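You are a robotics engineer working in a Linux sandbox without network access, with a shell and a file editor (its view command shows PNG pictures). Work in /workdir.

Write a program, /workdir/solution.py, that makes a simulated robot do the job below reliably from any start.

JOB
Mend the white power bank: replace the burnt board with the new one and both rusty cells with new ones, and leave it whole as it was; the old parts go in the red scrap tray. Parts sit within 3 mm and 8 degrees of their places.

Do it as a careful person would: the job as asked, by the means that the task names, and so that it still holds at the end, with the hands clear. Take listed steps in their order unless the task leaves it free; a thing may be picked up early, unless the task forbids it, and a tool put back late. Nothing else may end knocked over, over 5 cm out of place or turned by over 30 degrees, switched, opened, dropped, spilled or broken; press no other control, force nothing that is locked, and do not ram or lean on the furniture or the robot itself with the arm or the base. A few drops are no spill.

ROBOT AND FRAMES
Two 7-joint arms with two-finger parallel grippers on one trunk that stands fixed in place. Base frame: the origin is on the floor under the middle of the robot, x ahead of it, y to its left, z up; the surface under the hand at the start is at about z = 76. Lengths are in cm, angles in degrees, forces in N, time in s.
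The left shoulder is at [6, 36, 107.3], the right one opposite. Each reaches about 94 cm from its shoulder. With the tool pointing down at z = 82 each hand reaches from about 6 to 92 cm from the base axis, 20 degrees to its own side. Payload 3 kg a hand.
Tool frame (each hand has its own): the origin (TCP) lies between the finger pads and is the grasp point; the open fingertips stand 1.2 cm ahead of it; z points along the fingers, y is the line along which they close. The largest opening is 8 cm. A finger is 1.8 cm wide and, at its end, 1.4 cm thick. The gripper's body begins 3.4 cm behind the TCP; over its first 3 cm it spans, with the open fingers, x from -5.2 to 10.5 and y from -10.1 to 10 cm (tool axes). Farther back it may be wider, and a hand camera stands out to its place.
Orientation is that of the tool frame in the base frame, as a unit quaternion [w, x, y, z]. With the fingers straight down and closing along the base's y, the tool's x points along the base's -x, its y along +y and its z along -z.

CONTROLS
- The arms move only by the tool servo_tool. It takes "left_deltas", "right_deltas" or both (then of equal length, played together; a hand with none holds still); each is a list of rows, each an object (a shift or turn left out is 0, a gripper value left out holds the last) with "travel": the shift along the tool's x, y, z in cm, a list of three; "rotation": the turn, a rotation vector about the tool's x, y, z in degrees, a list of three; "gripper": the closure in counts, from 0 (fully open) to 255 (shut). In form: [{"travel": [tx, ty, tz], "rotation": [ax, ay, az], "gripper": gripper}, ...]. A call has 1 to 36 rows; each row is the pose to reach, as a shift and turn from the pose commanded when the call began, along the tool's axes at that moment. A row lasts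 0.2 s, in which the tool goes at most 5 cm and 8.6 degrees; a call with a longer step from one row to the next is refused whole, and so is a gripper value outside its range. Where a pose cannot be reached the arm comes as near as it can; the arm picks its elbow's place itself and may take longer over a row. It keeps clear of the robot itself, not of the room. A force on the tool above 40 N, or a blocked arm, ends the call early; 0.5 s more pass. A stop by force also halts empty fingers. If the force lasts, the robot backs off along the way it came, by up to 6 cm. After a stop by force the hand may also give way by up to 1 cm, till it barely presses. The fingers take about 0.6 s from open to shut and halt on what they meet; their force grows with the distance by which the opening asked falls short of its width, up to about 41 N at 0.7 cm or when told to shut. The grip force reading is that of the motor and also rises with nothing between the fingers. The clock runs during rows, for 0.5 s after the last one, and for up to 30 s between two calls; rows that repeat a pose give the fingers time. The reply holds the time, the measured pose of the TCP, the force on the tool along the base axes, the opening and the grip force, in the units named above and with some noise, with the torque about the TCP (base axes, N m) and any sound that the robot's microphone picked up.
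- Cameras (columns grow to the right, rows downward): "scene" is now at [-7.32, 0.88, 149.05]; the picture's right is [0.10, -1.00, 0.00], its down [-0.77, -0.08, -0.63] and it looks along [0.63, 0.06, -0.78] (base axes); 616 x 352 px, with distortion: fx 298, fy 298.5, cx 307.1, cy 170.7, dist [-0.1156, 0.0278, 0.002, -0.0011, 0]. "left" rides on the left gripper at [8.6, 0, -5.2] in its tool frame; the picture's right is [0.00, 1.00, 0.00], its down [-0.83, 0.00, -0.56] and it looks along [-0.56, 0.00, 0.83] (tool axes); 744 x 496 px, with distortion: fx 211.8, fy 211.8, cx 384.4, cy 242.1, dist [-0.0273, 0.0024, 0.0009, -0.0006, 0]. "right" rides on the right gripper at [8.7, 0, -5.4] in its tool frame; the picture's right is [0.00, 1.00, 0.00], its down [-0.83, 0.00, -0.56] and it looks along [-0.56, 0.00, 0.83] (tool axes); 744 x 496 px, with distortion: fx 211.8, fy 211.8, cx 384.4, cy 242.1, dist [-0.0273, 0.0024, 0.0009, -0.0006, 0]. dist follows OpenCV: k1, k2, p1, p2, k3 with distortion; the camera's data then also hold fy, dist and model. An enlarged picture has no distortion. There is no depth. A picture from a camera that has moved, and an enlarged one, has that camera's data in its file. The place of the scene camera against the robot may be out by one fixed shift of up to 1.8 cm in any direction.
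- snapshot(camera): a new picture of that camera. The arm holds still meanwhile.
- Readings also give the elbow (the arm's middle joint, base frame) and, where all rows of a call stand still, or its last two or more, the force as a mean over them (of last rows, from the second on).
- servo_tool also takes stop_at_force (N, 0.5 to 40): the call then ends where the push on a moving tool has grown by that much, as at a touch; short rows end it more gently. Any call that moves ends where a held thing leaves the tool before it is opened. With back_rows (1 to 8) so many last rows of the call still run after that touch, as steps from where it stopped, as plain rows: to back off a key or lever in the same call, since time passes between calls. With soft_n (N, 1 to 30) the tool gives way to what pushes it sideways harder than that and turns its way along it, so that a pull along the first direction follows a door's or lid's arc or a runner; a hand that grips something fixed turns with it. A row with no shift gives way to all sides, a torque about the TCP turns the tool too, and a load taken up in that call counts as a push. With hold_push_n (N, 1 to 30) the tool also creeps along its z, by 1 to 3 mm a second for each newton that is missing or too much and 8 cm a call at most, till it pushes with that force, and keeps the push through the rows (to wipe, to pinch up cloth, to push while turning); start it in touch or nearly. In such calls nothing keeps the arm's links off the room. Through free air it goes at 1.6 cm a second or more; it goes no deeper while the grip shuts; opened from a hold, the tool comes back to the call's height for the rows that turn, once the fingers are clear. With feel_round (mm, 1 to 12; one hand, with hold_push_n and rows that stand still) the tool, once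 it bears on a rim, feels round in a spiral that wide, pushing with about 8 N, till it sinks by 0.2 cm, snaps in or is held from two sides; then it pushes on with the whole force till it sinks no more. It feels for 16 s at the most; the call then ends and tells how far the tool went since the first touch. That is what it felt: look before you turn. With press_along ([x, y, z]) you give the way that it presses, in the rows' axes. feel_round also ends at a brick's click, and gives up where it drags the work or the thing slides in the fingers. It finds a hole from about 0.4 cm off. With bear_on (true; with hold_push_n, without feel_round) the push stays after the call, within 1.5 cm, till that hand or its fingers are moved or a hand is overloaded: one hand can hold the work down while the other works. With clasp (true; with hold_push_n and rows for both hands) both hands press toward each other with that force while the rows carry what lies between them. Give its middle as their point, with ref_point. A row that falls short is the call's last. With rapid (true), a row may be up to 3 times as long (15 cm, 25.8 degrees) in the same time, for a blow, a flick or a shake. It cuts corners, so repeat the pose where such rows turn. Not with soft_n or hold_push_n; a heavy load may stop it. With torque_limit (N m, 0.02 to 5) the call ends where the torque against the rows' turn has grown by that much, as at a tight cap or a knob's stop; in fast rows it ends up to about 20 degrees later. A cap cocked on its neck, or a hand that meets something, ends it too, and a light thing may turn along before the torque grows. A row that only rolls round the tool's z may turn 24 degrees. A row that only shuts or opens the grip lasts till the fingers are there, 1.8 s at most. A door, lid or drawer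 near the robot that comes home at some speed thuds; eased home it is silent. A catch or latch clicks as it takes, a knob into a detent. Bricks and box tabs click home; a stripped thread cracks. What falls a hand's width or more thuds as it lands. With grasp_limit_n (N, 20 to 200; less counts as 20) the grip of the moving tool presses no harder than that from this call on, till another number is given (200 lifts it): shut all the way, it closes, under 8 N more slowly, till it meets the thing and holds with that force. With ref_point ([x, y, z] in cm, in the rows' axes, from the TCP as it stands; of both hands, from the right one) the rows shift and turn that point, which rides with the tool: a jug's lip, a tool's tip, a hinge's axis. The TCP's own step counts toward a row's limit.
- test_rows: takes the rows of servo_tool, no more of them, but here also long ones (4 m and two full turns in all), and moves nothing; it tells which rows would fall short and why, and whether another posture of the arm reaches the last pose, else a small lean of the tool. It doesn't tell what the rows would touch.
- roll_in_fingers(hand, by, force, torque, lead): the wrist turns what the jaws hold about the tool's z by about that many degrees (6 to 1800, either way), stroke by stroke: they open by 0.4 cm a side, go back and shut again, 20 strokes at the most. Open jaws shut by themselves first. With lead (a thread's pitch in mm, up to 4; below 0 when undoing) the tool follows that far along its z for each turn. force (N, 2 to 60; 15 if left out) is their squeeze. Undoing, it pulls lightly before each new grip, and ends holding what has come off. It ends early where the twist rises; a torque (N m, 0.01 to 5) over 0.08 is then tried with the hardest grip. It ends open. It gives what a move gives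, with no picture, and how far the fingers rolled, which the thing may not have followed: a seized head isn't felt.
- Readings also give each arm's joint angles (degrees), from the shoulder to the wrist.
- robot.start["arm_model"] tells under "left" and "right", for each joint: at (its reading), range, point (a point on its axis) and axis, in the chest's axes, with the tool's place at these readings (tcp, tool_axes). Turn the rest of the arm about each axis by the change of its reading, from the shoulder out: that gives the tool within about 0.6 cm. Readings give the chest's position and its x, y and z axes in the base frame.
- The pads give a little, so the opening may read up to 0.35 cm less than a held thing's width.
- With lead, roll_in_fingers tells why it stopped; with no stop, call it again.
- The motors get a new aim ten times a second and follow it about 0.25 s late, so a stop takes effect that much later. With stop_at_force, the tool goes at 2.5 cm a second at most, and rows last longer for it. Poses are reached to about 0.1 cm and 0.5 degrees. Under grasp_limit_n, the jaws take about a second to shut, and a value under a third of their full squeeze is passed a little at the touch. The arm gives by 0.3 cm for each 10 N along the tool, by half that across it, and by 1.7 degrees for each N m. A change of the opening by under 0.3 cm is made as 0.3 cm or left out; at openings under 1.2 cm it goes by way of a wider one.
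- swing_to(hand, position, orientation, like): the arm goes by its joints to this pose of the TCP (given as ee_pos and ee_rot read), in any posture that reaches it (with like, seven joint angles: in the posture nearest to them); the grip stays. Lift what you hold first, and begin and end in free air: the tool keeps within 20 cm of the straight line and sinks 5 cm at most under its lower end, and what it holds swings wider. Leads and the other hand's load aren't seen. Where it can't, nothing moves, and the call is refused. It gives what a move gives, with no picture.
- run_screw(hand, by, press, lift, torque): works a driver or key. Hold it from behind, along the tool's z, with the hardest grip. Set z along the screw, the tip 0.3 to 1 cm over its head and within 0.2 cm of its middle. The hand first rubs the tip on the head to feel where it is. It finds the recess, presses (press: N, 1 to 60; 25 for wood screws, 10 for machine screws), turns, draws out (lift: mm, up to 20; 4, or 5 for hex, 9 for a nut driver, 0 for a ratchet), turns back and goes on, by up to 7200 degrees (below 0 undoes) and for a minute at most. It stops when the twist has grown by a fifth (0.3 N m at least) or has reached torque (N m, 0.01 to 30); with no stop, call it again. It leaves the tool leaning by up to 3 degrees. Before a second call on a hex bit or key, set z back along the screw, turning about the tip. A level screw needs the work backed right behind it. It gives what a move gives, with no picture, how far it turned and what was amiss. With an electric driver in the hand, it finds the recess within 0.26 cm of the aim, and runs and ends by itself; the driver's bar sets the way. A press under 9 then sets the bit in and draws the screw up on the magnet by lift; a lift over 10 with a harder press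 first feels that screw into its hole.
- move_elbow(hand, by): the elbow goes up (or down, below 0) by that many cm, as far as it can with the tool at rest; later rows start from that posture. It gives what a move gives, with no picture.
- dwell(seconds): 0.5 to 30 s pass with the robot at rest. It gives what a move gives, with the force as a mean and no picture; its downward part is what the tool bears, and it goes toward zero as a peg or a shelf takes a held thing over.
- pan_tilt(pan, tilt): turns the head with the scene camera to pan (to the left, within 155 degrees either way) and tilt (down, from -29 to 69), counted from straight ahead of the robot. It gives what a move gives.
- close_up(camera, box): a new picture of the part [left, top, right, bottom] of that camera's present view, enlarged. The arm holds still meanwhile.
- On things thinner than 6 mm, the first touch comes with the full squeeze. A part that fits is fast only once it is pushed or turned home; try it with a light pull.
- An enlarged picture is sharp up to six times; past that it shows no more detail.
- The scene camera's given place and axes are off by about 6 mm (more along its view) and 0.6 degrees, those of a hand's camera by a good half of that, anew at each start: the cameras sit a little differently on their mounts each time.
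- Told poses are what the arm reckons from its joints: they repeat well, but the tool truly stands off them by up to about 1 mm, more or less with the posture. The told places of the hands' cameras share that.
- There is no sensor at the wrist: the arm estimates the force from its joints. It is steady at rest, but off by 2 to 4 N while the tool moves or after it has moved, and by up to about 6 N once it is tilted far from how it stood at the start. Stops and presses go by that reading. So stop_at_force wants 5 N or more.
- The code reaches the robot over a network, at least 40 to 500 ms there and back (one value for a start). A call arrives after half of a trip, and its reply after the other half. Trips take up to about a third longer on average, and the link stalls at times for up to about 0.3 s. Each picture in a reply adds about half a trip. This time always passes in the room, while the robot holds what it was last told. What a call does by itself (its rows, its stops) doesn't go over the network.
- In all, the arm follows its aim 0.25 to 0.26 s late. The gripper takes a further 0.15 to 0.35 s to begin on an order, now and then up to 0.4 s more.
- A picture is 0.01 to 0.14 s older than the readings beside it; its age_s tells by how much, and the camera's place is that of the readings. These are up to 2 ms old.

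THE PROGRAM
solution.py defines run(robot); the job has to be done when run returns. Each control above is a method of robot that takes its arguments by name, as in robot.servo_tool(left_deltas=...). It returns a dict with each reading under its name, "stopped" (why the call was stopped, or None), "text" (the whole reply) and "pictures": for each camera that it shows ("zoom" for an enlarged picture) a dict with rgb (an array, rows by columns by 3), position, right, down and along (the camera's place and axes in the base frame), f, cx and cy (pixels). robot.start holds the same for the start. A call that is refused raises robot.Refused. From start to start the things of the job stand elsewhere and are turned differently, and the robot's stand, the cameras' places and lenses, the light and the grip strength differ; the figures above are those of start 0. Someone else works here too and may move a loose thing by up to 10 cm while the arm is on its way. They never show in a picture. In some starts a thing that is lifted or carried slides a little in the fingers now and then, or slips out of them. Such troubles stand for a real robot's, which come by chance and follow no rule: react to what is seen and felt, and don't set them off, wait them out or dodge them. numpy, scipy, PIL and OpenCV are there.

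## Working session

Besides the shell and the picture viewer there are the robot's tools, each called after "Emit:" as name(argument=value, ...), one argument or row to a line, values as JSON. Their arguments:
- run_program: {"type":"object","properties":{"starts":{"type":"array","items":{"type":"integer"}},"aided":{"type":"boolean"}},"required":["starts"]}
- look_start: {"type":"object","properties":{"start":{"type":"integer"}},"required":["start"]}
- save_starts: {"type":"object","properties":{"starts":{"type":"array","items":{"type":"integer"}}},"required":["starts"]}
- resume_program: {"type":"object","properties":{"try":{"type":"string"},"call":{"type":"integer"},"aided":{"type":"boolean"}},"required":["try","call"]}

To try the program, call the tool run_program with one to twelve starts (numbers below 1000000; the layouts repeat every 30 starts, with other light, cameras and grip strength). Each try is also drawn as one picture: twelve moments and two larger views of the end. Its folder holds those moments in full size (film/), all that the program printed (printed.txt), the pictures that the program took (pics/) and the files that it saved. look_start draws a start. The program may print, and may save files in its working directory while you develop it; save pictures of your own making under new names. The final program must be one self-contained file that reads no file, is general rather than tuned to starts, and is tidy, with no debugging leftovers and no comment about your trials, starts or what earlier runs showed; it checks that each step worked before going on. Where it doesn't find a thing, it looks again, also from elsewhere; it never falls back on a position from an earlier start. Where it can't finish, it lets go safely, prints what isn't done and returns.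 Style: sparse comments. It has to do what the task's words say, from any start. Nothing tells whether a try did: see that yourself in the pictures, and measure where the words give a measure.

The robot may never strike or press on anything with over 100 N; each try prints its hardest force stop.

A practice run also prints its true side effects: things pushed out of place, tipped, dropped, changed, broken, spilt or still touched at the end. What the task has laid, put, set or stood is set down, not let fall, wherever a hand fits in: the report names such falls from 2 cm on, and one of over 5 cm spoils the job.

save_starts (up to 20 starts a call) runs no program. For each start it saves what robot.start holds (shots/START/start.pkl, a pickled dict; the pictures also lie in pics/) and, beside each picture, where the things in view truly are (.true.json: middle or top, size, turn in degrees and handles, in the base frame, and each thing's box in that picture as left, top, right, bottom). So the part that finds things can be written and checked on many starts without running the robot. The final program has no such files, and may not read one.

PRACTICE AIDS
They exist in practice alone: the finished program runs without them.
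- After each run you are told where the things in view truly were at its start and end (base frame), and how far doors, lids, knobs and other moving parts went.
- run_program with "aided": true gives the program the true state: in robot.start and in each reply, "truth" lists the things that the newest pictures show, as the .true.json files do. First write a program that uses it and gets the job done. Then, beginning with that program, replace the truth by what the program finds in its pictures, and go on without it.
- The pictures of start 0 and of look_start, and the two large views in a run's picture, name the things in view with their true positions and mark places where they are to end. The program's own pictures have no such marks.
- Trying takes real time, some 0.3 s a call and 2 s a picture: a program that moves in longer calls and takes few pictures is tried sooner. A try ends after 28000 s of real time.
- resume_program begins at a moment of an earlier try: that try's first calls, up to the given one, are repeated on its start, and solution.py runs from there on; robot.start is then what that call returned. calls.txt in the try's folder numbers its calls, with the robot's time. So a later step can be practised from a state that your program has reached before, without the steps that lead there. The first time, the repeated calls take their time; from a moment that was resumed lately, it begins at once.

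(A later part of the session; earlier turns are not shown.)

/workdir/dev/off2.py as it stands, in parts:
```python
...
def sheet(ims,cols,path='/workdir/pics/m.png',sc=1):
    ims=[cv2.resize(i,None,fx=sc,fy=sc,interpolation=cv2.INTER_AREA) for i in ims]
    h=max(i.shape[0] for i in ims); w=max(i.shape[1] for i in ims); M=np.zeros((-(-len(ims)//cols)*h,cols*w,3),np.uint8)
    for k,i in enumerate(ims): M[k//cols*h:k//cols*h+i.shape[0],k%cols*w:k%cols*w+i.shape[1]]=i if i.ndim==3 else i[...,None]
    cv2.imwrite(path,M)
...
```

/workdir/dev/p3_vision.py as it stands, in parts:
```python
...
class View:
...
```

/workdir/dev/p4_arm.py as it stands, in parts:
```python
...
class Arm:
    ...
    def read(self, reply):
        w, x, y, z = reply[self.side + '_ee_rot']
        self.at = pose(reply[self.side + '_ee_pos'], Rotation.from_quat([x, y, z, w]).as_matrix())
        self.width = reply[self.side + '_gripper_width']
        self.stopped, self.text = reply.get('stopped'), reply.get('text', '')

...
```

```bash
cd /workdir && ls && wc -l dev/*.py && cat dev/p1_geom.py dev/p2_models.py
```

```text
dev
pics
runs
shots
solution.py
start0
tools
   32 dev/c1.py
   11 dev/c2.py
   29 dev/c3.py
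   30 dev/c4.py
   50 dev/c5.py
   16 dev/c6.py
    4 dev/c7.py
   19 dev/c8.py
   18 dev/e1.py
   28 dev/e2.py
   32 dev/e3.py
   53 dev/e4.py
   33 dev/e5.py
   28 dev/e6.py
   64 dev/e7.py
   28 dev/e8.py
   24 dev/e9.py
   20 dev/k1.py
   92 dev/lib0.py
   97 dev/off.py
   22 dev/off2.py
  147 dev/p1_geom.py
  154 dev/p2_models.py
  203 dev/p3_vision.py
  110 dev/p4_arm.py
   27 dev/t1.py
 1371 total
"""Mends the power bank: new board, new cells, old parts into the scrap tray."""
from dataclasses import dataclass, field

import cv2
import numpy as np
from scipy import ndimage
from scipy.spatial import cKDTree
from scipy.spatial.transform import Rotation

BENCH = 76.0
random = np.random.default_rng(0)


class Trouble(Exception):
    pass


# ---------------------------------------------------------------- poses

def pose(p=(0, 0, 0), R=np.eye(3)):
    p, R = np.asarray(p, float), np.asarray(R, float)
    T = np.zeros(np.broadcast_shapes(p.shape[:-1], R.shape[:-2]) + (4, 4))
    T[..., :3, :3], T[..., :3, 3], T[..., 3, 3] = R, p, 1
    return T


def shift(x=0.0, y=0.0, z=0.0):
    return pose((x, y, z))


def twist(v):
    """Pose from a shift and a rotation vector in degrees."""
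    v = np.array(v, float)
    return pose(v[..., :3], Rotation.from_rotvec(v[..., 3:], degrees=True).as_matrix())


def untwist(T):
    return np.r_[T[:3, 3], Rotation.from_matrix(T[:3, :3]).as_rotvec(degrees=True)]


def turn(x=0.0, y=0.0, z=0.0):
    return twist((0, 0, 0, x, y, z))


def inv(T):
    return pose(-T[:3, :3].T @ T[:3, 3], T[:3, :3].T)


def apply(T, P):
    return np.asarray(P, float) @ T[:3, :3].T + T[:3, 3]


def nudge(T, centre, v):
    """T shifted and turned by v about a centre, along the axes that T is given in."""
    return pose(centre) @ twist(v) @ pose(-np.asarray(centre)) @ T


def norm(v):
    return np.linalg.norm(v, axis=-1)


def unit(v):
    return v / (norm(v)[..., None] + 1e-12)


def heading(T):
    return np.degrees(np.arctan2(T[1, 0], T[0, 0]))


def lean(T):
    return np.degrees(np.arccos(np.clip(T[2, 2], -1, 1)))


def wrap(degrees):
    return (degrees + 180) % 360 - 180


def grid(*axes):
    return np.stack(np.meshgrid(*axes, indexing='ij'), -1).reshape(-1, len(axes))


# ---------------------------------------------------------------- shapes

class Solid:
    """A convex stack of rounded rectangles: (z, half length, half width, corner radius, x, y)."""

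    def __init__(self, rings, mark=False, seen=True):
        steps = 6 if max(ring[3] for ring in rings) > 0 else 0
        corner = np.repeat(np.arange(4), steps + 1)
        a = np.radians(90 * corner + np.tile(np.linspace(0, 90, steps + 1), 4))
        sx, sy = np.array([1, -1, -1, 1])[corner], np.array([1, 1, -1, -1])[corner]
        V = np.array([np.c_[x + sx * (hx - r + 1e-4) + r * np.cos(a), y + sy * (hy - r + 1e-4) + r * np.sin(a),
                            np.full(len(a), z)] for z, hx, hy, r, x, y in rings])
        up, ahead = np.array([0, 0, 1.0]), np.roll(V, -1, 1)
        side = unit(np.cross(ahead[:-1] - V[:-1], V[1:] - V[:-1]))
        cap = np.broadcast_to(up, (1,) + V.shape[1:])
        faces = np.concatenate([-cap, side, cap])

        def rows(*parts):
            return np.concatenate([part.reshape(-1, 3) for part in parts])

        self.a, self.b = rows(V, V[:-1]), rows(ahead, V[1:])
        self.left, self.right = rows(faces[:-1], side), rows(faces[1:], np.roll(side, 1, 1))
        self.sharp = (self.left * self.right).sum(1) < 0.8
        self.corners = rows(V)
        self.normals = rows(side, up, -up)
        self.offsets = (self.normals * rows(V[:-1], V[-1, 0], V[0, 0])).sum(1)
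        self.mark, self.seen = mark, seen

    def edges(self, eye):
        sight = unit(eye - self.a)
        left, right = (sight * self.left).sum(1) > 0, (sight * self.right).sum(1) > 0
        shown = sight[:, 2] > 0.2 if self.mark else (left != right) | (left & self.sharp)
        return self.a[shown], self.b[shown]

    def hides(self, eye, P, grow):
        rate = (P - eye) @ self.normals.T
        t = (self.offsets + grow - self.normals @ eye) / np.where(rate == 0, 1e-12, rate)
        return np.where(rate < 0, t, 0).max(1).clip(0) < np.where(rate >= 0, t, 1).min(1).clip(None, 1)


def block(hx, hy, z0, z1, r=0.0, x=0.0, y=0.0, seen=True):
    return Solid([(z0, hx, hy, r, x, y), (z1, hx, hy, r, x, y)], seen=seen)


def lathe(profile, x=0.0):
    return Solid([(z, r, r, r, x, 0) for z, r in profile])


def outline(hx, hy, z, r, x=0.0):
    return Solid([(z, hx, hy, r, x, 0)], mark=True)


def circle(r, z, x=0.0):
    return outline(r, r, z, r, x)


def skin(solids, gap=0.4):
    """Points spread over the solids."""
    points = []
    for solid in solids:
        if not solid.mark:
            low, high = solid.corners.min(0), solid.corners.max(0)
            P = grid(*[np.linspace(a, b, int((b - a) / gap) + 2) for a, b in zip(low, high)])
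            outside = (P @ solid.normals.T - solid.offsets).max(1)
            points += [P[(outside < 0.01) & (outside > -gap / 2)], solid.corners]
    return np.concatenate(points)


# ---------------------------------------------------------------- colours

def ramp(value, low, high):
    return np.clip((value - low) / (high - low), 0, 1)


def green(r, g, b):
    return ramp(g - np.maximum(r, b), 0.05, 0.22)


def blue(r, g, b):
    return ramp(b - r, 0.25, 0.45) * ramp(b - g, 0.08, 0.2)


def red(r, g, b):
    return ramp(r - g, 0.45, 0.65) * ramp(b - g, -0.4, -0.25)


def orange(r, g, b):
    return ramp(r - b, 0.85, 1.15) * ramp(g - b, 0.35, 0.55)


def white(r, g, b):
    return ramp(np.ptp([r, g, b], axis=0), 0.3, 0.18) * ramp(g, 3.9, 4.3)


def rust(r, g, b):
    return ramp(r - g, 0.25, 0.4) * ramp(b - g, -0.1, -0.22)


def dark(r, g, b):
    return ramp(np.maximum(r, b), 4.3, 3.9)


# ---------------------------------------------------------------- the hand

DOWN = turn(y=180)
HAND = np.array([[-2.3, -10.2, -6, 2.3, 10.2, -3.4], [-3.2, -10.2, -10.7, 3.2, 10.2, -6],
                 [-5.2, -1.8, -8.4, 0, 1.8, -4.5], [7, -2, -9, 11.3, 2, -4.7], [0, -2, -10, 7, 2, -7.3],
                 [-7, -7, -16, 7, 7, -11], [-9.5, -9.5, -29, 9.5, 9.5, -16]])


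def fingers(width):
    def piece(sign, *rings, seen=True):
        return Solid([(z, hx, (far - near) / 2, 0, 0, sign * (width + near + far) / 2)
                      for z, hx, near, far in rings], seen=seen)

    solids = []
    for sign in (-1, 1):
        for near, far in ((0, 0.943), (0.943, 1.413)):
            solids.append(piece(sign, (-0.493, 0.878, near, far), (1.026, 0.878, near, far), (1.22, 0.53, near, far)))
        solids += [piece(sign, (-1.9, 1.005, 1.585, 2.335), (-0.538, 0.905, 0.802, 1.56)),
                   piece(sign, (-3.4, 1.1, 0.6, 2.7), (-1.9, 1.05, 1.3, 2.6), seen=False)]
    return solids + [block(2.2, 10.2, -3.9, -3.4, seen=False)]


# ---------------------------------------------------------------- the things

@dataclass(eq=False)
class Grip:
    pose: np.ndarray
    width: float
    opening: float
    cost: float = 0.0
    exact: bool = True


@dataclass(eq=False)
class Kind:
    """Origin in the middle of the underside, x along the length, z up."""
    solids: list
    probes: list
    rests: list
    grips: list = field(default_factory=list)
    spins: tuple = (0, 180)

    def __post_init__(self):
        self.skin = skin(self.solids)
        self.middle = (self.skin.min(0) + self.skin.max(0)) / 2


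def grip(x, z, width, opening, pitch=0, spin=0, cost=0.0):
    return Grip(shift(x, 0, z) @ turn(z=spin) @ DOWN @ turn(y=pitch), width, opening,
                cost + abs(pitch) / 15, exact=pitch == spin == 0)


def hoop(hx, hy, heights, count=12):
    a = np.linspace(0, 2 * np.pi, count, endpoint=False)
    ring = np.c_[np.cos(a), np.sin(a)]
    if hx != hy:
        ring = np.clip(ring * [1.1, 2.2], -1, 1)
    return np.concatenate([np.c_[ring * [hx, hy], np.full(count, z)] for z in heights])


def pairs(make):
    return [solid for sign in (-1, 1) for solid in make(sign)]


SLOTS = (-3.15, -1.05, 1.05, 3.15)
CELL_SEAT, SHELL_SEAT, SPACER_SEAT, BOARD_SEAT = 2.8, 3.6, 8.9, 9.78
TRAY_FLOOR = 0.4

VICE = [block(6.58, 5.18, 0, 1.82, 1.0), block(4.7, 1.455, 1.82, 3.6, 0.9, seen=False),
        block(4.39, 1.2, 3.6, 4.1, 0.7, seen=False),
        *pairs(lambda s: [block(5.16, 0.762, 1.82, 3.18, y=s * 2.508), block(4.99, 0.145, 1.82, 3.19, y=s * 1.6)])]
CELL_SOLIDS = [lathe([(0, 0.92), (6.31, 0.92), (6.39, 0.84)]), circle(0.39, 6.48)]
BOARD_SOLIDS = [block(4.0, 1.1, 0, 0.14, 0.3), block(0.43, 0.137, 0.14, 1.175),
                *pairs(lambda s: [block(0.646, 0.266, 0.14, 1.175, x=s * 1.7),
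                                  circle(0.256, 0.14, s * 3.24), circle(0.345, 0.14, s * 3.24)])]
CELL_CORE, CELL_HALO = hoop(0.6, 0.6, (0.3, 2.2, 4.2, 6.1), 6), hoop(1.6, 1.6, (-0.6, 2, 4.5, 7.1), 8)
BOARD_CORE = grid(np.linspace(-3.7, 3.7, 8), (-0.85, 0.85), (0.14,))
BOARD_HALO = hoop(4.6, 1.7, (0.1,), 20)
CELL_GRIPS = [grip(0, 5.7, 1.75, 3.4, pitch) for pitch in (0, -20, 20, -35, 35, -50, 50, -65, 65)]
BOARD_GRIPS = [grip(0, 1.6, 0.24, 1.6),
               *[grip(x, 1.6 + abs(pitch) / 250, 0.5, 1.8, pitch, cost=1)
                 for x in (-1.7, 1.7) for pitch in (0, -15, 15, -30, 30)],
               *[grip(0, 1.6 + abs(pitch) / 250, 4.65, 6, pitch, 90, cost=2) for pitch in (0, -15, 15, -30, 30)]]
UPRIGHT, LYING = turn(), turn(y=90)

CELL = Kind(CELL_SOLIDS, [(green, CELL_CORE, 1.5), (green, CELL_HALO, -1)],
            [UPRIGHT, LYING], CELL_GRIPS, tuple(range(0, 360, 15)))
RUSTY = Kind(CELL_SOLIDS, [(rust, CELL_CORE, 1.5), (rust, CELL_HALO, -1)],
             [UPRIGHT, LYING], CELL_GRIPS, CELL.spins)
BOARD = Kind(BOARD_SOLIDS, [(green, BOARD_CORE, 1.3), (green, BOARD_HALO, -0.7),
                            (green, grid((-2, -1.4, 1.4, 2), (0,), (1.17,)), -0.3)], [UPRIGHT], BOARD_GRIPS)
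BURNT = Kind(BOARD_SOLIDS, [(dark, BOARD_CORE, 1.2), (dark, BOARD_HALO, -1)], [UPRIGHT], BOARD_GRIPS)
SPACER = Kind([block(4.335, 1.18, 0, 0.88, 0.7),
               *pairs(lambda s: [lathe([(0.88, 0.165), (1.22, 0.165), (1.48, 0.08)], s * 3.24)])],
              [(orange, hoop(3.9, 0.9, (0.2, 0.7)), 1.3), (orange, hoop(5, 1.9, (0.4,), 20), -1)],
              [UPRIGHT], [grip(0, 1.35, 2.3, 4)])
SHELL = Kind([block(4.7, 1.455, 0, 7.69, 0.91), outline(0.425, 0.136, 7.69, 0.05),
              *pairs(lambda s: [outline(0.636, 0.266, 7.69, 0.05, s * 1.7)])],
             [(white, hoop(4.2, 1.1, (0.4, 3.8, 7.3)), 1.5), (white, hoop(5.5, 2.3, (-0.8, 3.8, 8.5)), -1)],
             [UPRIGHT], [grip(0, 6.6, 2.85, 5)])
TRAY = Kind([block(7, 5.5, 0, TRAY_FLOOR), *pairs(lambda s: [block(7, 0.2, 0, 2.5, y=s * 5.3),
                                                             block(0.2, 5.5, 0, 2.5, x=s * 6.8)])],
            [(red, hoop(6.4, 4.9, (2.0,), 32), 1), (red, hoop(7.9, 6.4, (2.0,), 32), -1)], [UPRIGHT])
BANK = Kind(VICE, [(blue, grid((-5.8, -2, 2, 5.8), (-4.5, -2.6, 2.6, 4.5), (2.0,)), 1),
                   (blue, hoop(7.8, 6.4, (1.0,), 20), -0.5),
                   (white, hoop(3.9, 0.9, (5, 8, 10.8)), 0.5)], [UPRIGHT])


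@dataclass(eq=False)
class Thing:
    name: str
    kind: Kind
    T: np.ndarray = None
    mounted: bool = False

    @property
    def centre(self):
        return apply(self.T, self.kind.middle)
```

```bash
cd /workdir && cat dev/p3_vision.py dev/p4_arm.py
```

```text
# ---------------------------------------------------------------- pictures

def camera_pose(picture):
    axes = np.c_[picture['right'], picture['down'], picture['along']]
    return pose(picture['position'], Rotation.from_matrix(axes).as_matrix())


class View:
    def __init__(self, picture, T=None, tool=None, blockers=()):
        self.f, self.centre = picture['f'], np.array([picture['cx'], picture['cy']], float)
        self.T = camera_pose(picture) if T is None else T
        self.tool, self.blockers = tool, list(blockers)
        self.rgb = np.ascontiguousarray(picture['rgb'])
        if picture.get('dist') is not None:
            K = np.array([[self.f, 0, self.centre[0]], [0, picture['fy'], self.centre[1]], [0, 0, 1]])
            self.rgb = cv2.undistort(self.rgb, K, np.array(picture['dist'], float))
        self.size = np.array(self.rgb.shape[1::-1])
        self.soft = cv2.GaussianBlur(16 * np.sqrt(self.rgb.astype(np.float32)), (0, 0), 0.7)
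        self.masks = {}

    def project(self, Q):
        return Q[..., :2] / np.maximum(Q[..., 2:], 0.5) * self.f + self.centre

    def pixels(self, P):
        return self.project(apply(inv(self.T), P))

    def inside(self, u, margin=0):
        return ((u >= margin) & (u <= self.size - 1 - margin)).all(-1)

    def cover(self, bodies, grow=3):
        covered = np.zeros(self.rgb.shape[:2], np.uint8)
        for solids, T in bodies:
            for solid in solids:
                u = self.pixels(apply(T, solid.corners)).clip(-5000, 5000)
                cv2.fillConvexPoly(covered, cv2.convexHull(u.round().astype(np.int32)), 1)
        return cv2.dilate(covered, np.ones((2 * grow + 1,) * 2, np.uint8)) > 0

    def mask(self, colour):
        """How much each pixel has this colour; NaN where something known is in the way."""
        if colour not in self.masks:
            logs = np.log((self.soft / 16) ** 2 + 6).transpose(2, 0, 1)
            self.masks[colour] = np.where(self.cover(self.blockers), np.nan, colour(*logs)).astype(np.float32)
        return self.masks[colour]

    def read(self, image, P):
        u = self.pixels(P).astype(np.float32)
        return cv2.remap(image, u[..., 0], u[..., 1], cv2.INTER_LINEAR, borderValue=(np.nan,) * 4)


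# ---------------------------------------------------------------- finding things by colour

def shade(views, colour, P, doubt=0.5):
    """Mean of a colour at the points P over the views that see them."""
    values = np.array([view.read(view.mask(colour), P) for view in views])
    return np.nansum(values, 0) / np.maximum(np.isfinite(values).sum(0), doubt)


def likeness(kind, views, poses):
    score = 0
    for colour, points, weight in kind.probes:
        P = points @ poses[:, :3, :3].transpose(0, 2, 1) + poses[:, None, :3, 3]
        score = score + weight * shade(views, colour, P, min(2, len(views))).mean(1)
    return score


def resting(kind, rest, v):
    """Poses for rows of (x, y, height of the lowest point, tilt about x, tilt about y, heading)."""
    T = twist(v * [0, 0, 0, 1, 1, 0]) @ twist(v * [0, 0, 0, 0, 0, 1]) @ rest @ pose(-kind.middle)
    corners = np.concatenate([solid.corners for solid in kind.solids])
    T[:, 2, 3] = BENCH + v[:, 2] - (T[:, 2, :3] @ corners.T).min(1)
    T[:, :2, 3] += v[:, :2]
    return T


def find(kind, views, places, loose=True):
    """The pose near one of the places that best fits the colours, and its score."""
    colour, core, _ = kind.probes[0]
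    best = (-1, None)
    for rest in kind.rests:
        height = (apply(resting(kind, rest, np.zeros((1, 6)))[0], core)[:, 2]).mean()
        likely = places
        if np.ptp(core, axis=0)[1] < 3:
            P = np.stack([np.c_[places, np.full(len(places), height + lift)] for lift in (0, 0.8, 1.6)])
            likely = places[shade(views, colour, P, min(2, len(views))).max(0) > 0.3]
        if len(likely) == 0:
            continue
        count = int(np.clip(6 * len(likely), 1500, 24000))
        v = np.c_[likely[random.integers(len(likely), size=count)], random.uniform(0, 1.5 * loose, count),
                  np.zeros((count, 2)), random.uniform(-180, 180, count)]
        for scale in np.geomspace(1, 0.08, 9):
            v[:, 2] = v[:, 2].clip(0, 3)
            score = likeness(kind, views, resting(kind, rest, v)) - 0.002 * norm(v[:, 3:5]) - 0.02 * v[:, 2]
            order = np.argsort(-score)[:int(15 + 100 * scale)]
            best = max(best, (score[order[0]], resting(kind, rest, v[order[:1]])[0]), key=lambda pair: pair[0])
            v = v[order[random.integers(len(order), size=800)]]
            v += scale * random.normal(size=v.shape) * [0.5, 0.5, 0.4 * loose, 8 * loose, 8 * loose, 12]
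    return best


# ---------------------------------------------------------------- fitting models to edges

def rims(view, solids, T, blockers):
    """Visible points on the edges of solids that lie at T in the camera's frame, and the edges' directions."""
    eye, points, ways = inv(T)[:3, 3], [np.zeros((0, 3))], [np.zeros((0, 3))]
    for solid in solids:
        a, b = solid.edges(eye)
        if solid.seen and len(a):
            length = norm(view.project(apply(T, b)) - view.project(apply(T, a))).clip(1e-6, 900)
            ends = np.cumsum(length)
            along = np.arange(3, ends[-1], 6)
            k = np.searchsorted(ends, along)
            P = b[k] - (b - a)[k] * ((ends[k] - along) / length[k])[:, None]
            shown = view.inside(view.project(apply(T, P)), 4)
            for other in solids:
                if other is not solid and not other.mark:
                    shown &= ~other.hides(eye, P, -0.01)
            points.append(P[shown])
            ways.append(unit(b - a)[k][shown])
    P, D = np.concatenate(points), np.concatenate(ways)
    for others, there in [*blockers, *view.blockers]:
        camera = inv(there) @ view.T
        for other in others:
            if not other.mark:
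                shown = ~other.hides(camera[:3, 3], apply(camera @ T, P), 0.03)
                P, D = P[shown], D[shown]
    return P, D


def profiles(view, u, normal, reach):
    """Strength and exact place of the picture's edges along each normal."""
    steps = np.arange(-reach - 1, reach + 2)
    at = (u[:, None] + normal[:, None] * steps[:, None]).astype(np.float32)
    gx, gy = (cv2.remap(cv2.Sobel(view.soft, -1, dx, 1 - dx, scale=1 / 8), at[..., 0], at[..., 1], cv2.INTER_CUBIC)
              for dx in (1, 0))
    nx, ny = normal.T[:, :, None, None]
    across, along = norm(gx * nx + gy * ny), norm(gx * ny - gy * nx)
    a, b, c = across[:, :-2], across[:, 1:-1], across[:, 2:]
    peak = (b >= a) & (b > c) & (b > 1.2) & (b > 2 * along[:, 1:-1])
    return np.where(peak, b / (b + 3), 0), steps[1:-1] + np.where(peak, (a - c) / (a - 2 * b + c - 1e-6) / 2, 0)


def hunt(J, strength, start):
    """The step (in spreads) that lays most model edges on edges of the picture."""
    count, reach = len(J), strength.shape[1] // 2
    cloud = start * random.normal(size=(2500, J.shape[1]))
    cloud[0] = 0
    for blur in np.geomspace(max(reach / 12, 1.5), 1.0, 7):
        table = np.tanh(ndimage.gaussian_filter1d(strength, blur, mode='constant') * blur * 2.5)
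        at = (cloud @ J.T + reach + 0.5).clip(0, 2 * reach).astype(int)
        score = table[np.arange(count), at].mean(1) - 0.002 * (cloud ** 2).sum(1)
        kept = cloud[np.argsort(-score)[:40]]
        scatter = np.linalg.inv(J.T @ J / count / (0.6 * blur) ** 2 + np.eye(J.shape[1]) / (0.4 * start) ** 2)
        cloud = kept[random.integers(40, size=1000)]
        cloud = np.r_[kept, cloud + random.normal(size=cloud.shape) @ np.linalg.cholesky(scatter).T]
    return kept[0]


def fit(scene, spread, blockers=()):
    """Fits x, where scene(x) lists (view, solids, their pose in the camera's frame).

    Returns x and, for each item, the share of the model's edges that the picture shows.
    """
    spread = np.array(spread, float)
    x = np.zeros(len(spread))
    for start in (1, 0.25, 0, 0):
        items = scene(x * spread)
        moved = [scene((x + 1e-3 * step) * spread) for step in np.eye(len(x))]
        found = []
        for i, (view, solids, T) in enumerate(items):
            P, D = rims(view, solids, T, blockers)
            u = view.project(apply(T, P))
            normal = unit(view.project(apply(T, P + 0.01 * D)) - u)[:, ::-1] * [1, -1]
            J = np.array([((view.project(apply(other[i][2], P)) - u) * normal).sum(1) for other in moved]).T * 1e3
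            found.append((view, u, normal, J))
        J = np.concatenate([item[3] for item in found])
        if len(J) < 30:
            return x * spread, np.zeros(len(items))
        reach = int(min(5 + 2.5 * start * norm(J).max(), 200))
        strength, place = map(np.concatenate, zip(*[profiles(*item[:3], reach) for item in found if len(item[1])]))
        some = random.permutation(len(J))[:500]
        step = hunt(J[some], strength[some], start) if start else np.zeros(len(x))
        for blur in (2, 1.5, 1, 0.8, 0.8):
            off = place - (J @ step)[:, None]
            weight = strength * np.exp(-0.5 * (off / blur) ** 2)
            pick = np.arange(len(J)), weight.argmax(1)
            off, weight = off[pick], weight[pick]
            step = step + np.linalg.solve(J.T * weight @ J + 4 * np.eye(len(x)), J.T * weight @ off - 4 * (x + step))
        x = x + step
    hits = np.split((abs(off) < 1.3) & (weight > 0), np.cumsum([len(item[1]) for item in found])[:-1])
    return x * spread, np.array([hit.sum() / max(len(hit), 20) for hit in hits])


def fit_pose(views, solids, T, centre, spread, blockers=(), axes=np.eye(4)):
    """Refines the pose T; the spread counts along the given axes and about the centre."""
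    frame = pose(centre, axes[:3, :3])

    def moved(x):
        return frame @ twist(x) @ inv(frame) @ T

    x, shares = fit(lambda x: [(view, solids, inv(view.T) @ moved(x)) for view in views], spread, blockers)
    return moved(x), shares.min()


# ---------------------------------------------------------------- an arm

def stance(T, middle=0.0):
    """A tool pose as place, tilt from straight down, and spin counted round the wrist's middle."""
    tilt = unit(np.cross([0, 0, -1.0], T[:3, 2])) * (180 - lean(T))
    return np.r_[T[:3, 3], tilt[:2], middle + wrap(heading(turn(*-tilt) @ T @ DOWN) - middle)]


def tool_pose(x, y, z, tilt_x=0.0, tilt_y=0.0, spin=0.0):
    return shift(x, y, z) @ turn(tilt_x, tilt_y) @ turn(z=spin) @ DOWN


class Arm:
    def __init__(self, robot, side):
        self.robot, self.side = robot, side
        self.sign = 1 if side == 'left' else -1
        self.middle = -75 * self.sign
        self.rest = tool_pose(42, 48 * self.sign, 107)
        self.read(robot.start)
        self.lens = robot.start['pictures'][side]
        self.mount = self.told_mount = inv(self.at) @ camera_pose(self.lens)
        self.finger_views = []
        self.load = self.hold = None

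    def read(self, reply):
        w, x, y, z = reply[self.side + '_ee_rot']
        self.at = pose(reply[self.side + '_ee_pos'], Rotation.from_quat([x, y, z, w]).as_matrix())
        self.width = reply[self.side + '_gripper_width']
        self.stopped, self.text = reply.get('stopped'), reply.get('text', '')

    def rows(self, goals, pace, swivel):
        path, rows = [stance(T, self.middle) for T in (self.at, *goals)], []
        for a, b in zip(path, path[1:]):
            d = b - a
            count = int(max(norm(d[:3]) / pace, (norm(d[3:5]) + abs(d[5])) / swivel)) + 1
            for k in range(1, count + 1):
                v = untwist(inv(self.at) @ tool_pose(*(a + d * k / count)))
                rows.append({'travel': v[:3].tolist(), 'rotation': v[3:].tolist()})
        return rows

    def servo(self, rows, **options):
        self.read(self.robot.servo_tool(**{self.side + '_deltas': rows}, **options))

    def miss(self, T):
        v = untwist(inv(self.at) @ T)
        return max(norm(v[:3]), norm(v[3:]) / 8)

    def go(self, T, pace=4.5, touch=None, within=0.6):
        """Moves straight to T; False if a touch or anything else ended the move early."""
        options, tries = {'stop_at_force': touch} if touch else {}, 0
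        for _ in range(12):
            rows = self.rows([T], pace, 8)
            if len(rows) > 21:
                self.servo(rows[:21], **options)
            else:
                self.servo(rows + rows[-1:] * (2 if within < 0.5 else 0), **options)
                tries += 1
            if self.stopped:
                return False
            if self.miss(T) < within or tries == 3:
                break
        return self.miss(T) < 0.6

    def reaches(self, *goals):
        rows = self.rows(goals, 60, 60)
        return 'fall short' not in self.robot.test_rows(**{self.side + '_deltas': rows})['text']

    def jaws(self, width):
        self.servo([{'gripper': int(round(255 * (1 - width / 8)))}] * 2)

    def close_up(self, box):
        picture = self.robot.close_up(camera=self.side, box=[int(v) for v in box])['pictures']['zoom']
        self.at = pose(self.at[:3, 3], (camera_pose(picture) @ inv(self.told_mount))[:3, :3])
        return View(picture, self.at @ self.mount, self.at, [(fingers(self.width), self.at)])

    def look(self, P, border=12):
        """A picture that just takes in the points P."""
        Q = apply(inv(self.at @ self.mount), P)
        flat = Q[:, :2] / Q[:, 2:].clip(2)
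        bend = 1 + self.lens['dist'][0] * (flat ** 2).sum(1, keepdims=True).clip(0, 3)
        u = flat * bend * self.lens['f'] + [self.lens['cx'], self.lens['cy']]
        size = np.array(self.lens['rgb'].shape[1::-1])
        u = u.clip(0, size)
        half = size / 2 * np.clip(((np.ptp(u, axis=0) + 2 * border) / size).max(), 0.18, 1)
        middle = ((u.min(0) + u.max(0)) / 2).clip(half, size - half)
        return self.close_up(np.r_[middle - half, middle + half])

    def overview(self):
        """The part of the picture that the fingers leave free."""
        cx, cy, f = self.lens['cx'], self.lens['cy'], self.lens['f']
        return self.close_up([cx - f, max(0, cy - 1.14 * f), cx + f, cy + 0.19 * f])

    def finger_scene(self, mount):
        return [(view, solids, inv(mount)) for view, solids in self.finger_views]

    def find_camera(self):
        """Learns from its own fingers where the camera really sits."""
        self.finger_views = []
        for width in (4, 1.4, 8):
            self.jaws(width)
            view = self.look(apply(self.at, grid((-1, 1), (-width / 2 - 1.5, width / 2 + 1.5), (-1, 1.3))), 25)
            view.blockers = []
            self.finger_views.append((view, fingers(self.width)))
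        fits = [fit(lambda x: self.finger_scene(self.told_mount @ twist(x)), [spread] * 3 + [0.3] * 3)
                for spread in (0.3, 0.45, 0.6)]
        x, shares = max(fits, key=lambda result: result[1].sum())
        self.mount = self.told_mount @ twist(x)
        return shares.min() > 0.5
```

```bash
cd /workdir && cat dev/off2.py dev/t1.py dev/e8.py; cat tools/mont.py; nproc; free -g
```

```text
import sys,json,glob,pickle,time,os
for p in sorted(glob.glob('/workdir/dev/p[1-9]_*.py')): exec(compile(open(p).read(),p,'exec'))
np.set_printoptions(precision=3,suppress=True,linewidth=200)
def draw(v,items,scale=1,text=''):
    im=cv2.resize(v.rgb[:,:,::-1],None,fx=scale,fy=scale,interpolation=cv2.INTER_CUBIC)
    for solids,T in items:
        P,_=rims(v,solids,inv(v.T)@T,[i for i in items if i[0] is not solids])
        for u in (v.pixels(apply(T,P))+0.5)*scale-0.5: cv2.circle(im,(int(u[0]*16),int(u[1]*16)),12,(255,0,255),-1,cv2.LINE_AA,4)
    cv2.putText(im,text,(4,14),0,0.5,(0,255,255),1)
    return im
def sheet(ims,cols,path='/workdir/pics/m.png',sc=1):
    ims=[cv2.resize(i,None,fx=sc,fy=sc,interpolation=cv2.INTER_AREA) for i in ims]
    h=max(i.shape[0] for i in ims); w=max(i.shape[1] for i in ims); M=np.zeros((-(-len(ims)//cols)*h,cols*w,3),np.uint8)
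    for k,i in enumerate(ims): M[k//cols*h:k//cols*h+i.shape[0],k%cols*w:k%cols*w+i.shape[1]]=i if i.ndim==3 else i[...,None]
    cv2.imwrite(path,M)
def loadpic(path):
    j=json.load(open(path+'.json')); j['rgb']=cv2.imread(path+'.png')[:,:,::-1].copy(); return j
def truths(s):
    seen={}
    for c in ('scene','left','right'):
        for t in json.load(open(f'/workdir/shots/{s%30}/pics/000_{c}.true.json'))['things']: seen[(t['name'],tuple(t.get('centre',t.get('top'))))]=t
    return list(seen.values())
exec(open('/workdir/dev/off2.py').read())
R='/workdir/runs/012_start0/'
MOUNT=pose((8.64,0,-5.38),Rotation.from_matrix(np.c_[[0,1,0],[-0.8268,0,-0.5625],[-0.5625,0,0.8268]]).as_matrix())
X=pickle.load(open('/workdir/dev/dims.pkl','rb'))
MT={h:MOUNT@twist([X[f'{h}{i}']*(57.296 if i>2 else 1) for i in range(6)]) for h in ('left','right')}
MT['left']=MT['left']@shift(-0.033)
def L(n):
    p=loadpic(R+n); tool=pose(p['ee_pos'],camera_pose(p)[:3,:3]@MOUNT[:3,:3].T)
    v=View(p,tool@MT[p['hand']],tool,[(fingers(p['w']),tool)]); v.w=p['w']; return v
if __name__=='__main__':
    for h in ('left','right'):
        V=[L(f'fing_{h}_{w}') for w in (8,4,1.2)]; F=[fingers(v.w) for v in V]
        for v in V: v.blockers=[]
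        for use in ([0,1,2],[0,2],[1]):
            t=time.time(); E=[]
            for k in range(10):
                M0=MT[h]@twist(random.normal(size=6)*[.45,.45,.45,.3,.3,.3])
                x,sh=fit(lambda x:[(V[i],F[i],inv(M0@twist(x))) for i in use],[.5,.5,.5,.3,.3,.3])
                E.append(np.r_[untwist(inv(MT[h])@M0@twist(x)),sh.min()])
            E=np.array(E); print(h,use,round((time.time()-t)/10,2),'s',np.median(E,0),E.std(0),(E[:,6]<0.9*E[:,6].max()).sum())
    t=time.time()
    for s in range(30):
        st=pickle.load(open(f'shots/{s}/start.pkl','rb')); V=[View(p) for p in st['pictures'].values()]
        sc,T=find(BANK,V,grid(np.arange(25,90,1.),np.arange(-45,45,1.)),False)
        c=[t for t in truths(s) if t['name']=='white outer shell'][0]['centre']
        print(s,round(sc,2),(T[:2,3]-c[:2]).round(1),round(wrap(2*heading(T)+180)/2),end=' | ')
    print(time.time()-t)
import pickle,time
np.set_printoptions(precision=3,suppress=True,linewidth=200)
def run(robot):
    t0=time.time()
    A={s:Arm(robot,s) for s in ('left','right')}
    sc,B=find(BANK,[View(p) for p in robot.start['pictures'].values()],grid(np.arange(25,90,1.),np.arange(-45,45,1.)),False)
    print(sc,B[:3,3],time.time()-t0)
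    out={'views':[],'B':B,'truth':robot.start['truth']}
    for a in A.values():
        print(a.side,a.find_camera(),untwist(inv(a.told_mount)@a.mount),time.time()-t0)
    A['left'].go(A['left'].rest)
    for s in ('right','left'):
        a=A[s]
        for dx,dy in ((-8.5,24),(-8.5,14),(-8.5,4),(-.5,4),(-.5,14),(-.5,24)):
            T=tool_pose(B[0,3]+dx,B[1,3]+a.sign*dy,106); a.go(T,within=0.3); v=a.overview()
            print(s,untwist(inv(T)@a.at))
            out['views'].append((s,dict(rgb=v.rgb,f=v.f,cx=v.centre[0],cy=v.centre[1]),v.tool))
        out[s]=(a.told_mount,a.mount,[(dict(rgb=v.rgb,f=v.f,cx=v.centre[0],cy=v.centre[1]),sol[0].corners[:,1].max()*-2) for v,sol in a.finger_views])
        if s=='left':
            t=time.time(); print(a.reaches(tool_pose(B[0,3],B[1,3],90,0,0,-90)),time.time()-t)
            t=time.time(); print(robot.test_rows(left_deltas=a.rows([tool_pose(85,-30,80,0,0,-90)],60,60))['text'],time.time()-t)
            t=time.time(); print(robot.test_rows(left_deltas=a.rows([tool_pose(B[0,3],B[1,3],90,0,0,-240),tool_pose(B[0,3],B[1,3],90,0,0,90)],60,60))['text'],time.time()-t)
            T=tool_pose(B[0,3],B[1,3],97,0,0,-90); a.go(T); print(untwist(inv(T)@a.at))
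            for d in ((0,0,0),(0,0,0),(0.05,0,0),(0.05,0.03,0),(0.03,0.03,0),(0,0,0.03),(0.1,-0.1,0),(0,0,-3)):
                G=shift(*d)@T; a.servo(a.rows([G],4,8)[:]+a.rows([G],4,8)[-1:]*2); print(d,untwist(inv(G)@a.at))
        else: a.go(a.rest)
    print(time.time()-t0)
    pickle.dump(out,open('survey.pkl','wb'))
import sys,cv2,numpy as np
out=sys.argv[1]; cols=int(sys.argv[2]); sc=float(sys.argv[3]); fs=sys.argv[4:]
ims=[cv2.imread(f) for f in fs]
h=max(i.shape[0] for i in ims); w=max(i.shape[1] for i in ims)
h=int(h*sc);w=int(w*sc)
rows=(len(ims)+cols-1)//cols
M=np.zeros((rows*h,cols*w,3),np.uint8)
for k,i in enumerate(ims):
    i=cv2.resize(i,None,fx=sc,fy=sc,interpolation=cv2.INTER_AREA if sc<1 else cv2.INTER_CUBIC)[:h,:w]
    cv2.putText(i,fs[k].split('/')[-1][:24],(4,14),0,0.5,(0,255,255),1)
    M[k//cols*h:k//cols*h+i.shape[0],k%cols*w:k%cols*w+i.shape[1]]=i
cv2.imwrite(out,M)
2
               total        used        free      shared  buff/cache   available
Mem:               3           0           3           0           0           3
Swap:              0           0           0
```

View /workdir/start0/pics/000_scene.png

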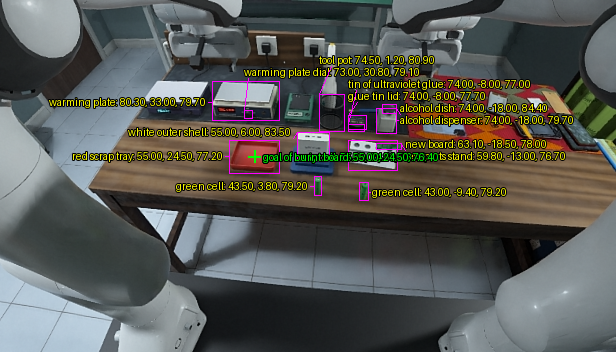

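```bash
cd /workdir && cat > dev/sv.py <<'E'
exec(open('/workdir/dev/off2.py').read())
def survey(s):
    d=pickle.load(open(glob.glob(f'/workdir/runs/*_start{s}/survey.pkl')[-1],'rb'))
    V=[]
    for side,p,tool in d['views']:
        v=View(p,tool@d[side][1],tool); v.side=side; V.append(v)
    return d,V
E
cat > /tmp/a.py <<'E'
exec(open('/workdir/dev/sv.py').read())
d,V=survey(10)
print(V[0].rgb.shape,V[0].f,V[0].centre)
sheet([v.rgb[:,:,::-1] for v in V],3,sc=0.7)
for t in d['truth'] if isinstance(d['truth'],list) else d['truth'].items(): print(t)
E
python /tmp/a.py | cut -c1-260
```

```text
(500, 744, 3) 350.5 [371.4 429.5]
{'name': 'green cell', 'centre': [59.7, -11.6, 79.2], 'size': [1.8, 1.8, 6.5], 'yaw': 15.0, 'tilt': 0, 'foot_top_z': [76.0, 82.5]}
{'name': 'green cell', 'centre': [40.4, -12.6, 79.2], 'size': [1.8, 1.8, 6.5], 'yaw': -56.0, 'tilt': 0, 'foot_top_z': [76.0, 82.5]}
{'name': 'new board', 'centre': [62.5, -21.8, 76.6], 'size': [8.0, 2.2, 1.2], 'yaw': -98.0, 'tilt': 0, 'foot_top_z': [76.0, 77.2]}
{'name': 'white outer shell', 'centre': [50.0, 1.0, 83.5], 'size': [9.4, 2.9, 7.7], 'yaw': -90.0, 'tilt': 0, 'foot_top_z': [79.6, 87.3]}
{'name': 'burnt board', 'centre': [50.0, 1.0, 86.4], 'size': [8.0, 2.2, 1.2], 'yaw': -90.0, 'tilt': 0, 'foot_top_z': [85.8, 87.0]}
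{'name': 'scrap', 'top': [50.0, 19.5, 76.4], 'size': [13.4, 10.4], 'yaw': -90.0}
{'name': 'alcohol dish', 'centre': [69.0, -23.0, 84.4], 'moves': 'slides', 'axis': [0.0, 0.0, -1.0], 'now': -0.0, 'shut_open': [0.0, 0.7]}
{'name': 'alcohol dispenser', 'centre': [69.0, -23.0, 79.7], 'size': [5.8, 5.8, 7.4], 'yaw': 90.0, 'tilt': 0, 'foot_top_z': [76.0, 83.4]}
{'name': 'new parts stand', 'centre': [49.6, -17.5, 76.7], 'size': [15.0, 9.2, 1.4], 'yaw': -90.0, 'tilt': 0, 'foot_top_z': [76.0, 77.4]}
{'name': 'glue tin lid', 'centre': [69.0, -13.0, 77.7], 'size': [6.3, 6.3, 0.8], 'yaw': 90.0, 'tilt': 0, 'foot_top_z': [77.4, 78.1]}
{'name': 'warming plate key', 'centre': [68.6, 20.2, 79.3], 'handles': [[68.4, 20.2, 79.3]], 'moves': 'slides', 'axis': [1.0, 0.0, 0.0], 'now': -0.0, 'shut_open': [0.0, 0.2]}
{'name': 'warming plate dial', 'centre': [68.0, 25.8, 79.1], 'handles': [[67.8, 25.8, 79.1]], 'moves': 'turns', 'axis': [1.0, 0.0, 0.0], 'pivot': [68.7, 25.8, 79.1], 'now': -90.0, 'shut_open': [-90.0, 90.0]}
{'name': 'tool pot', 'centre': [69.5, -3.8, 80.9], 'size': [8.0, 8.0, 9.8], 'yaw': 90.0, 'tilt': 0, 'foot_top_z': [76.0, 85.8]}
{'name': 'tin of ultraviolet glue', 'centre': [69.0, -13.0, 77.0], 'size': [6.0, 6.0, 2.0], 'yaw': 90.0, 'tilt': 0, 'foot_top_z': [76.0, 78.0]}
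{'name': 'red scrap tray', 'centre': [50.0, 19.5, 77.2], 'size': [14.0, 11.0, 2.5], 'yaw': -90.0, 'tilt': 0, 'foot_top_z': [76.0, 78.5]}
{'name': 'screen cleaner spray trigger', 'centre': [83.6, -2.5, 94.0], 'handles': [[84.3, -2.5, 93.5]], 'moves': 'turns', 'axis': [0.0, 1.0, 0.0], 'pivot': [83.2, -2.5, 96.3], 'now': -0.0, 'shut_open': [0.0, 20.0]}
```

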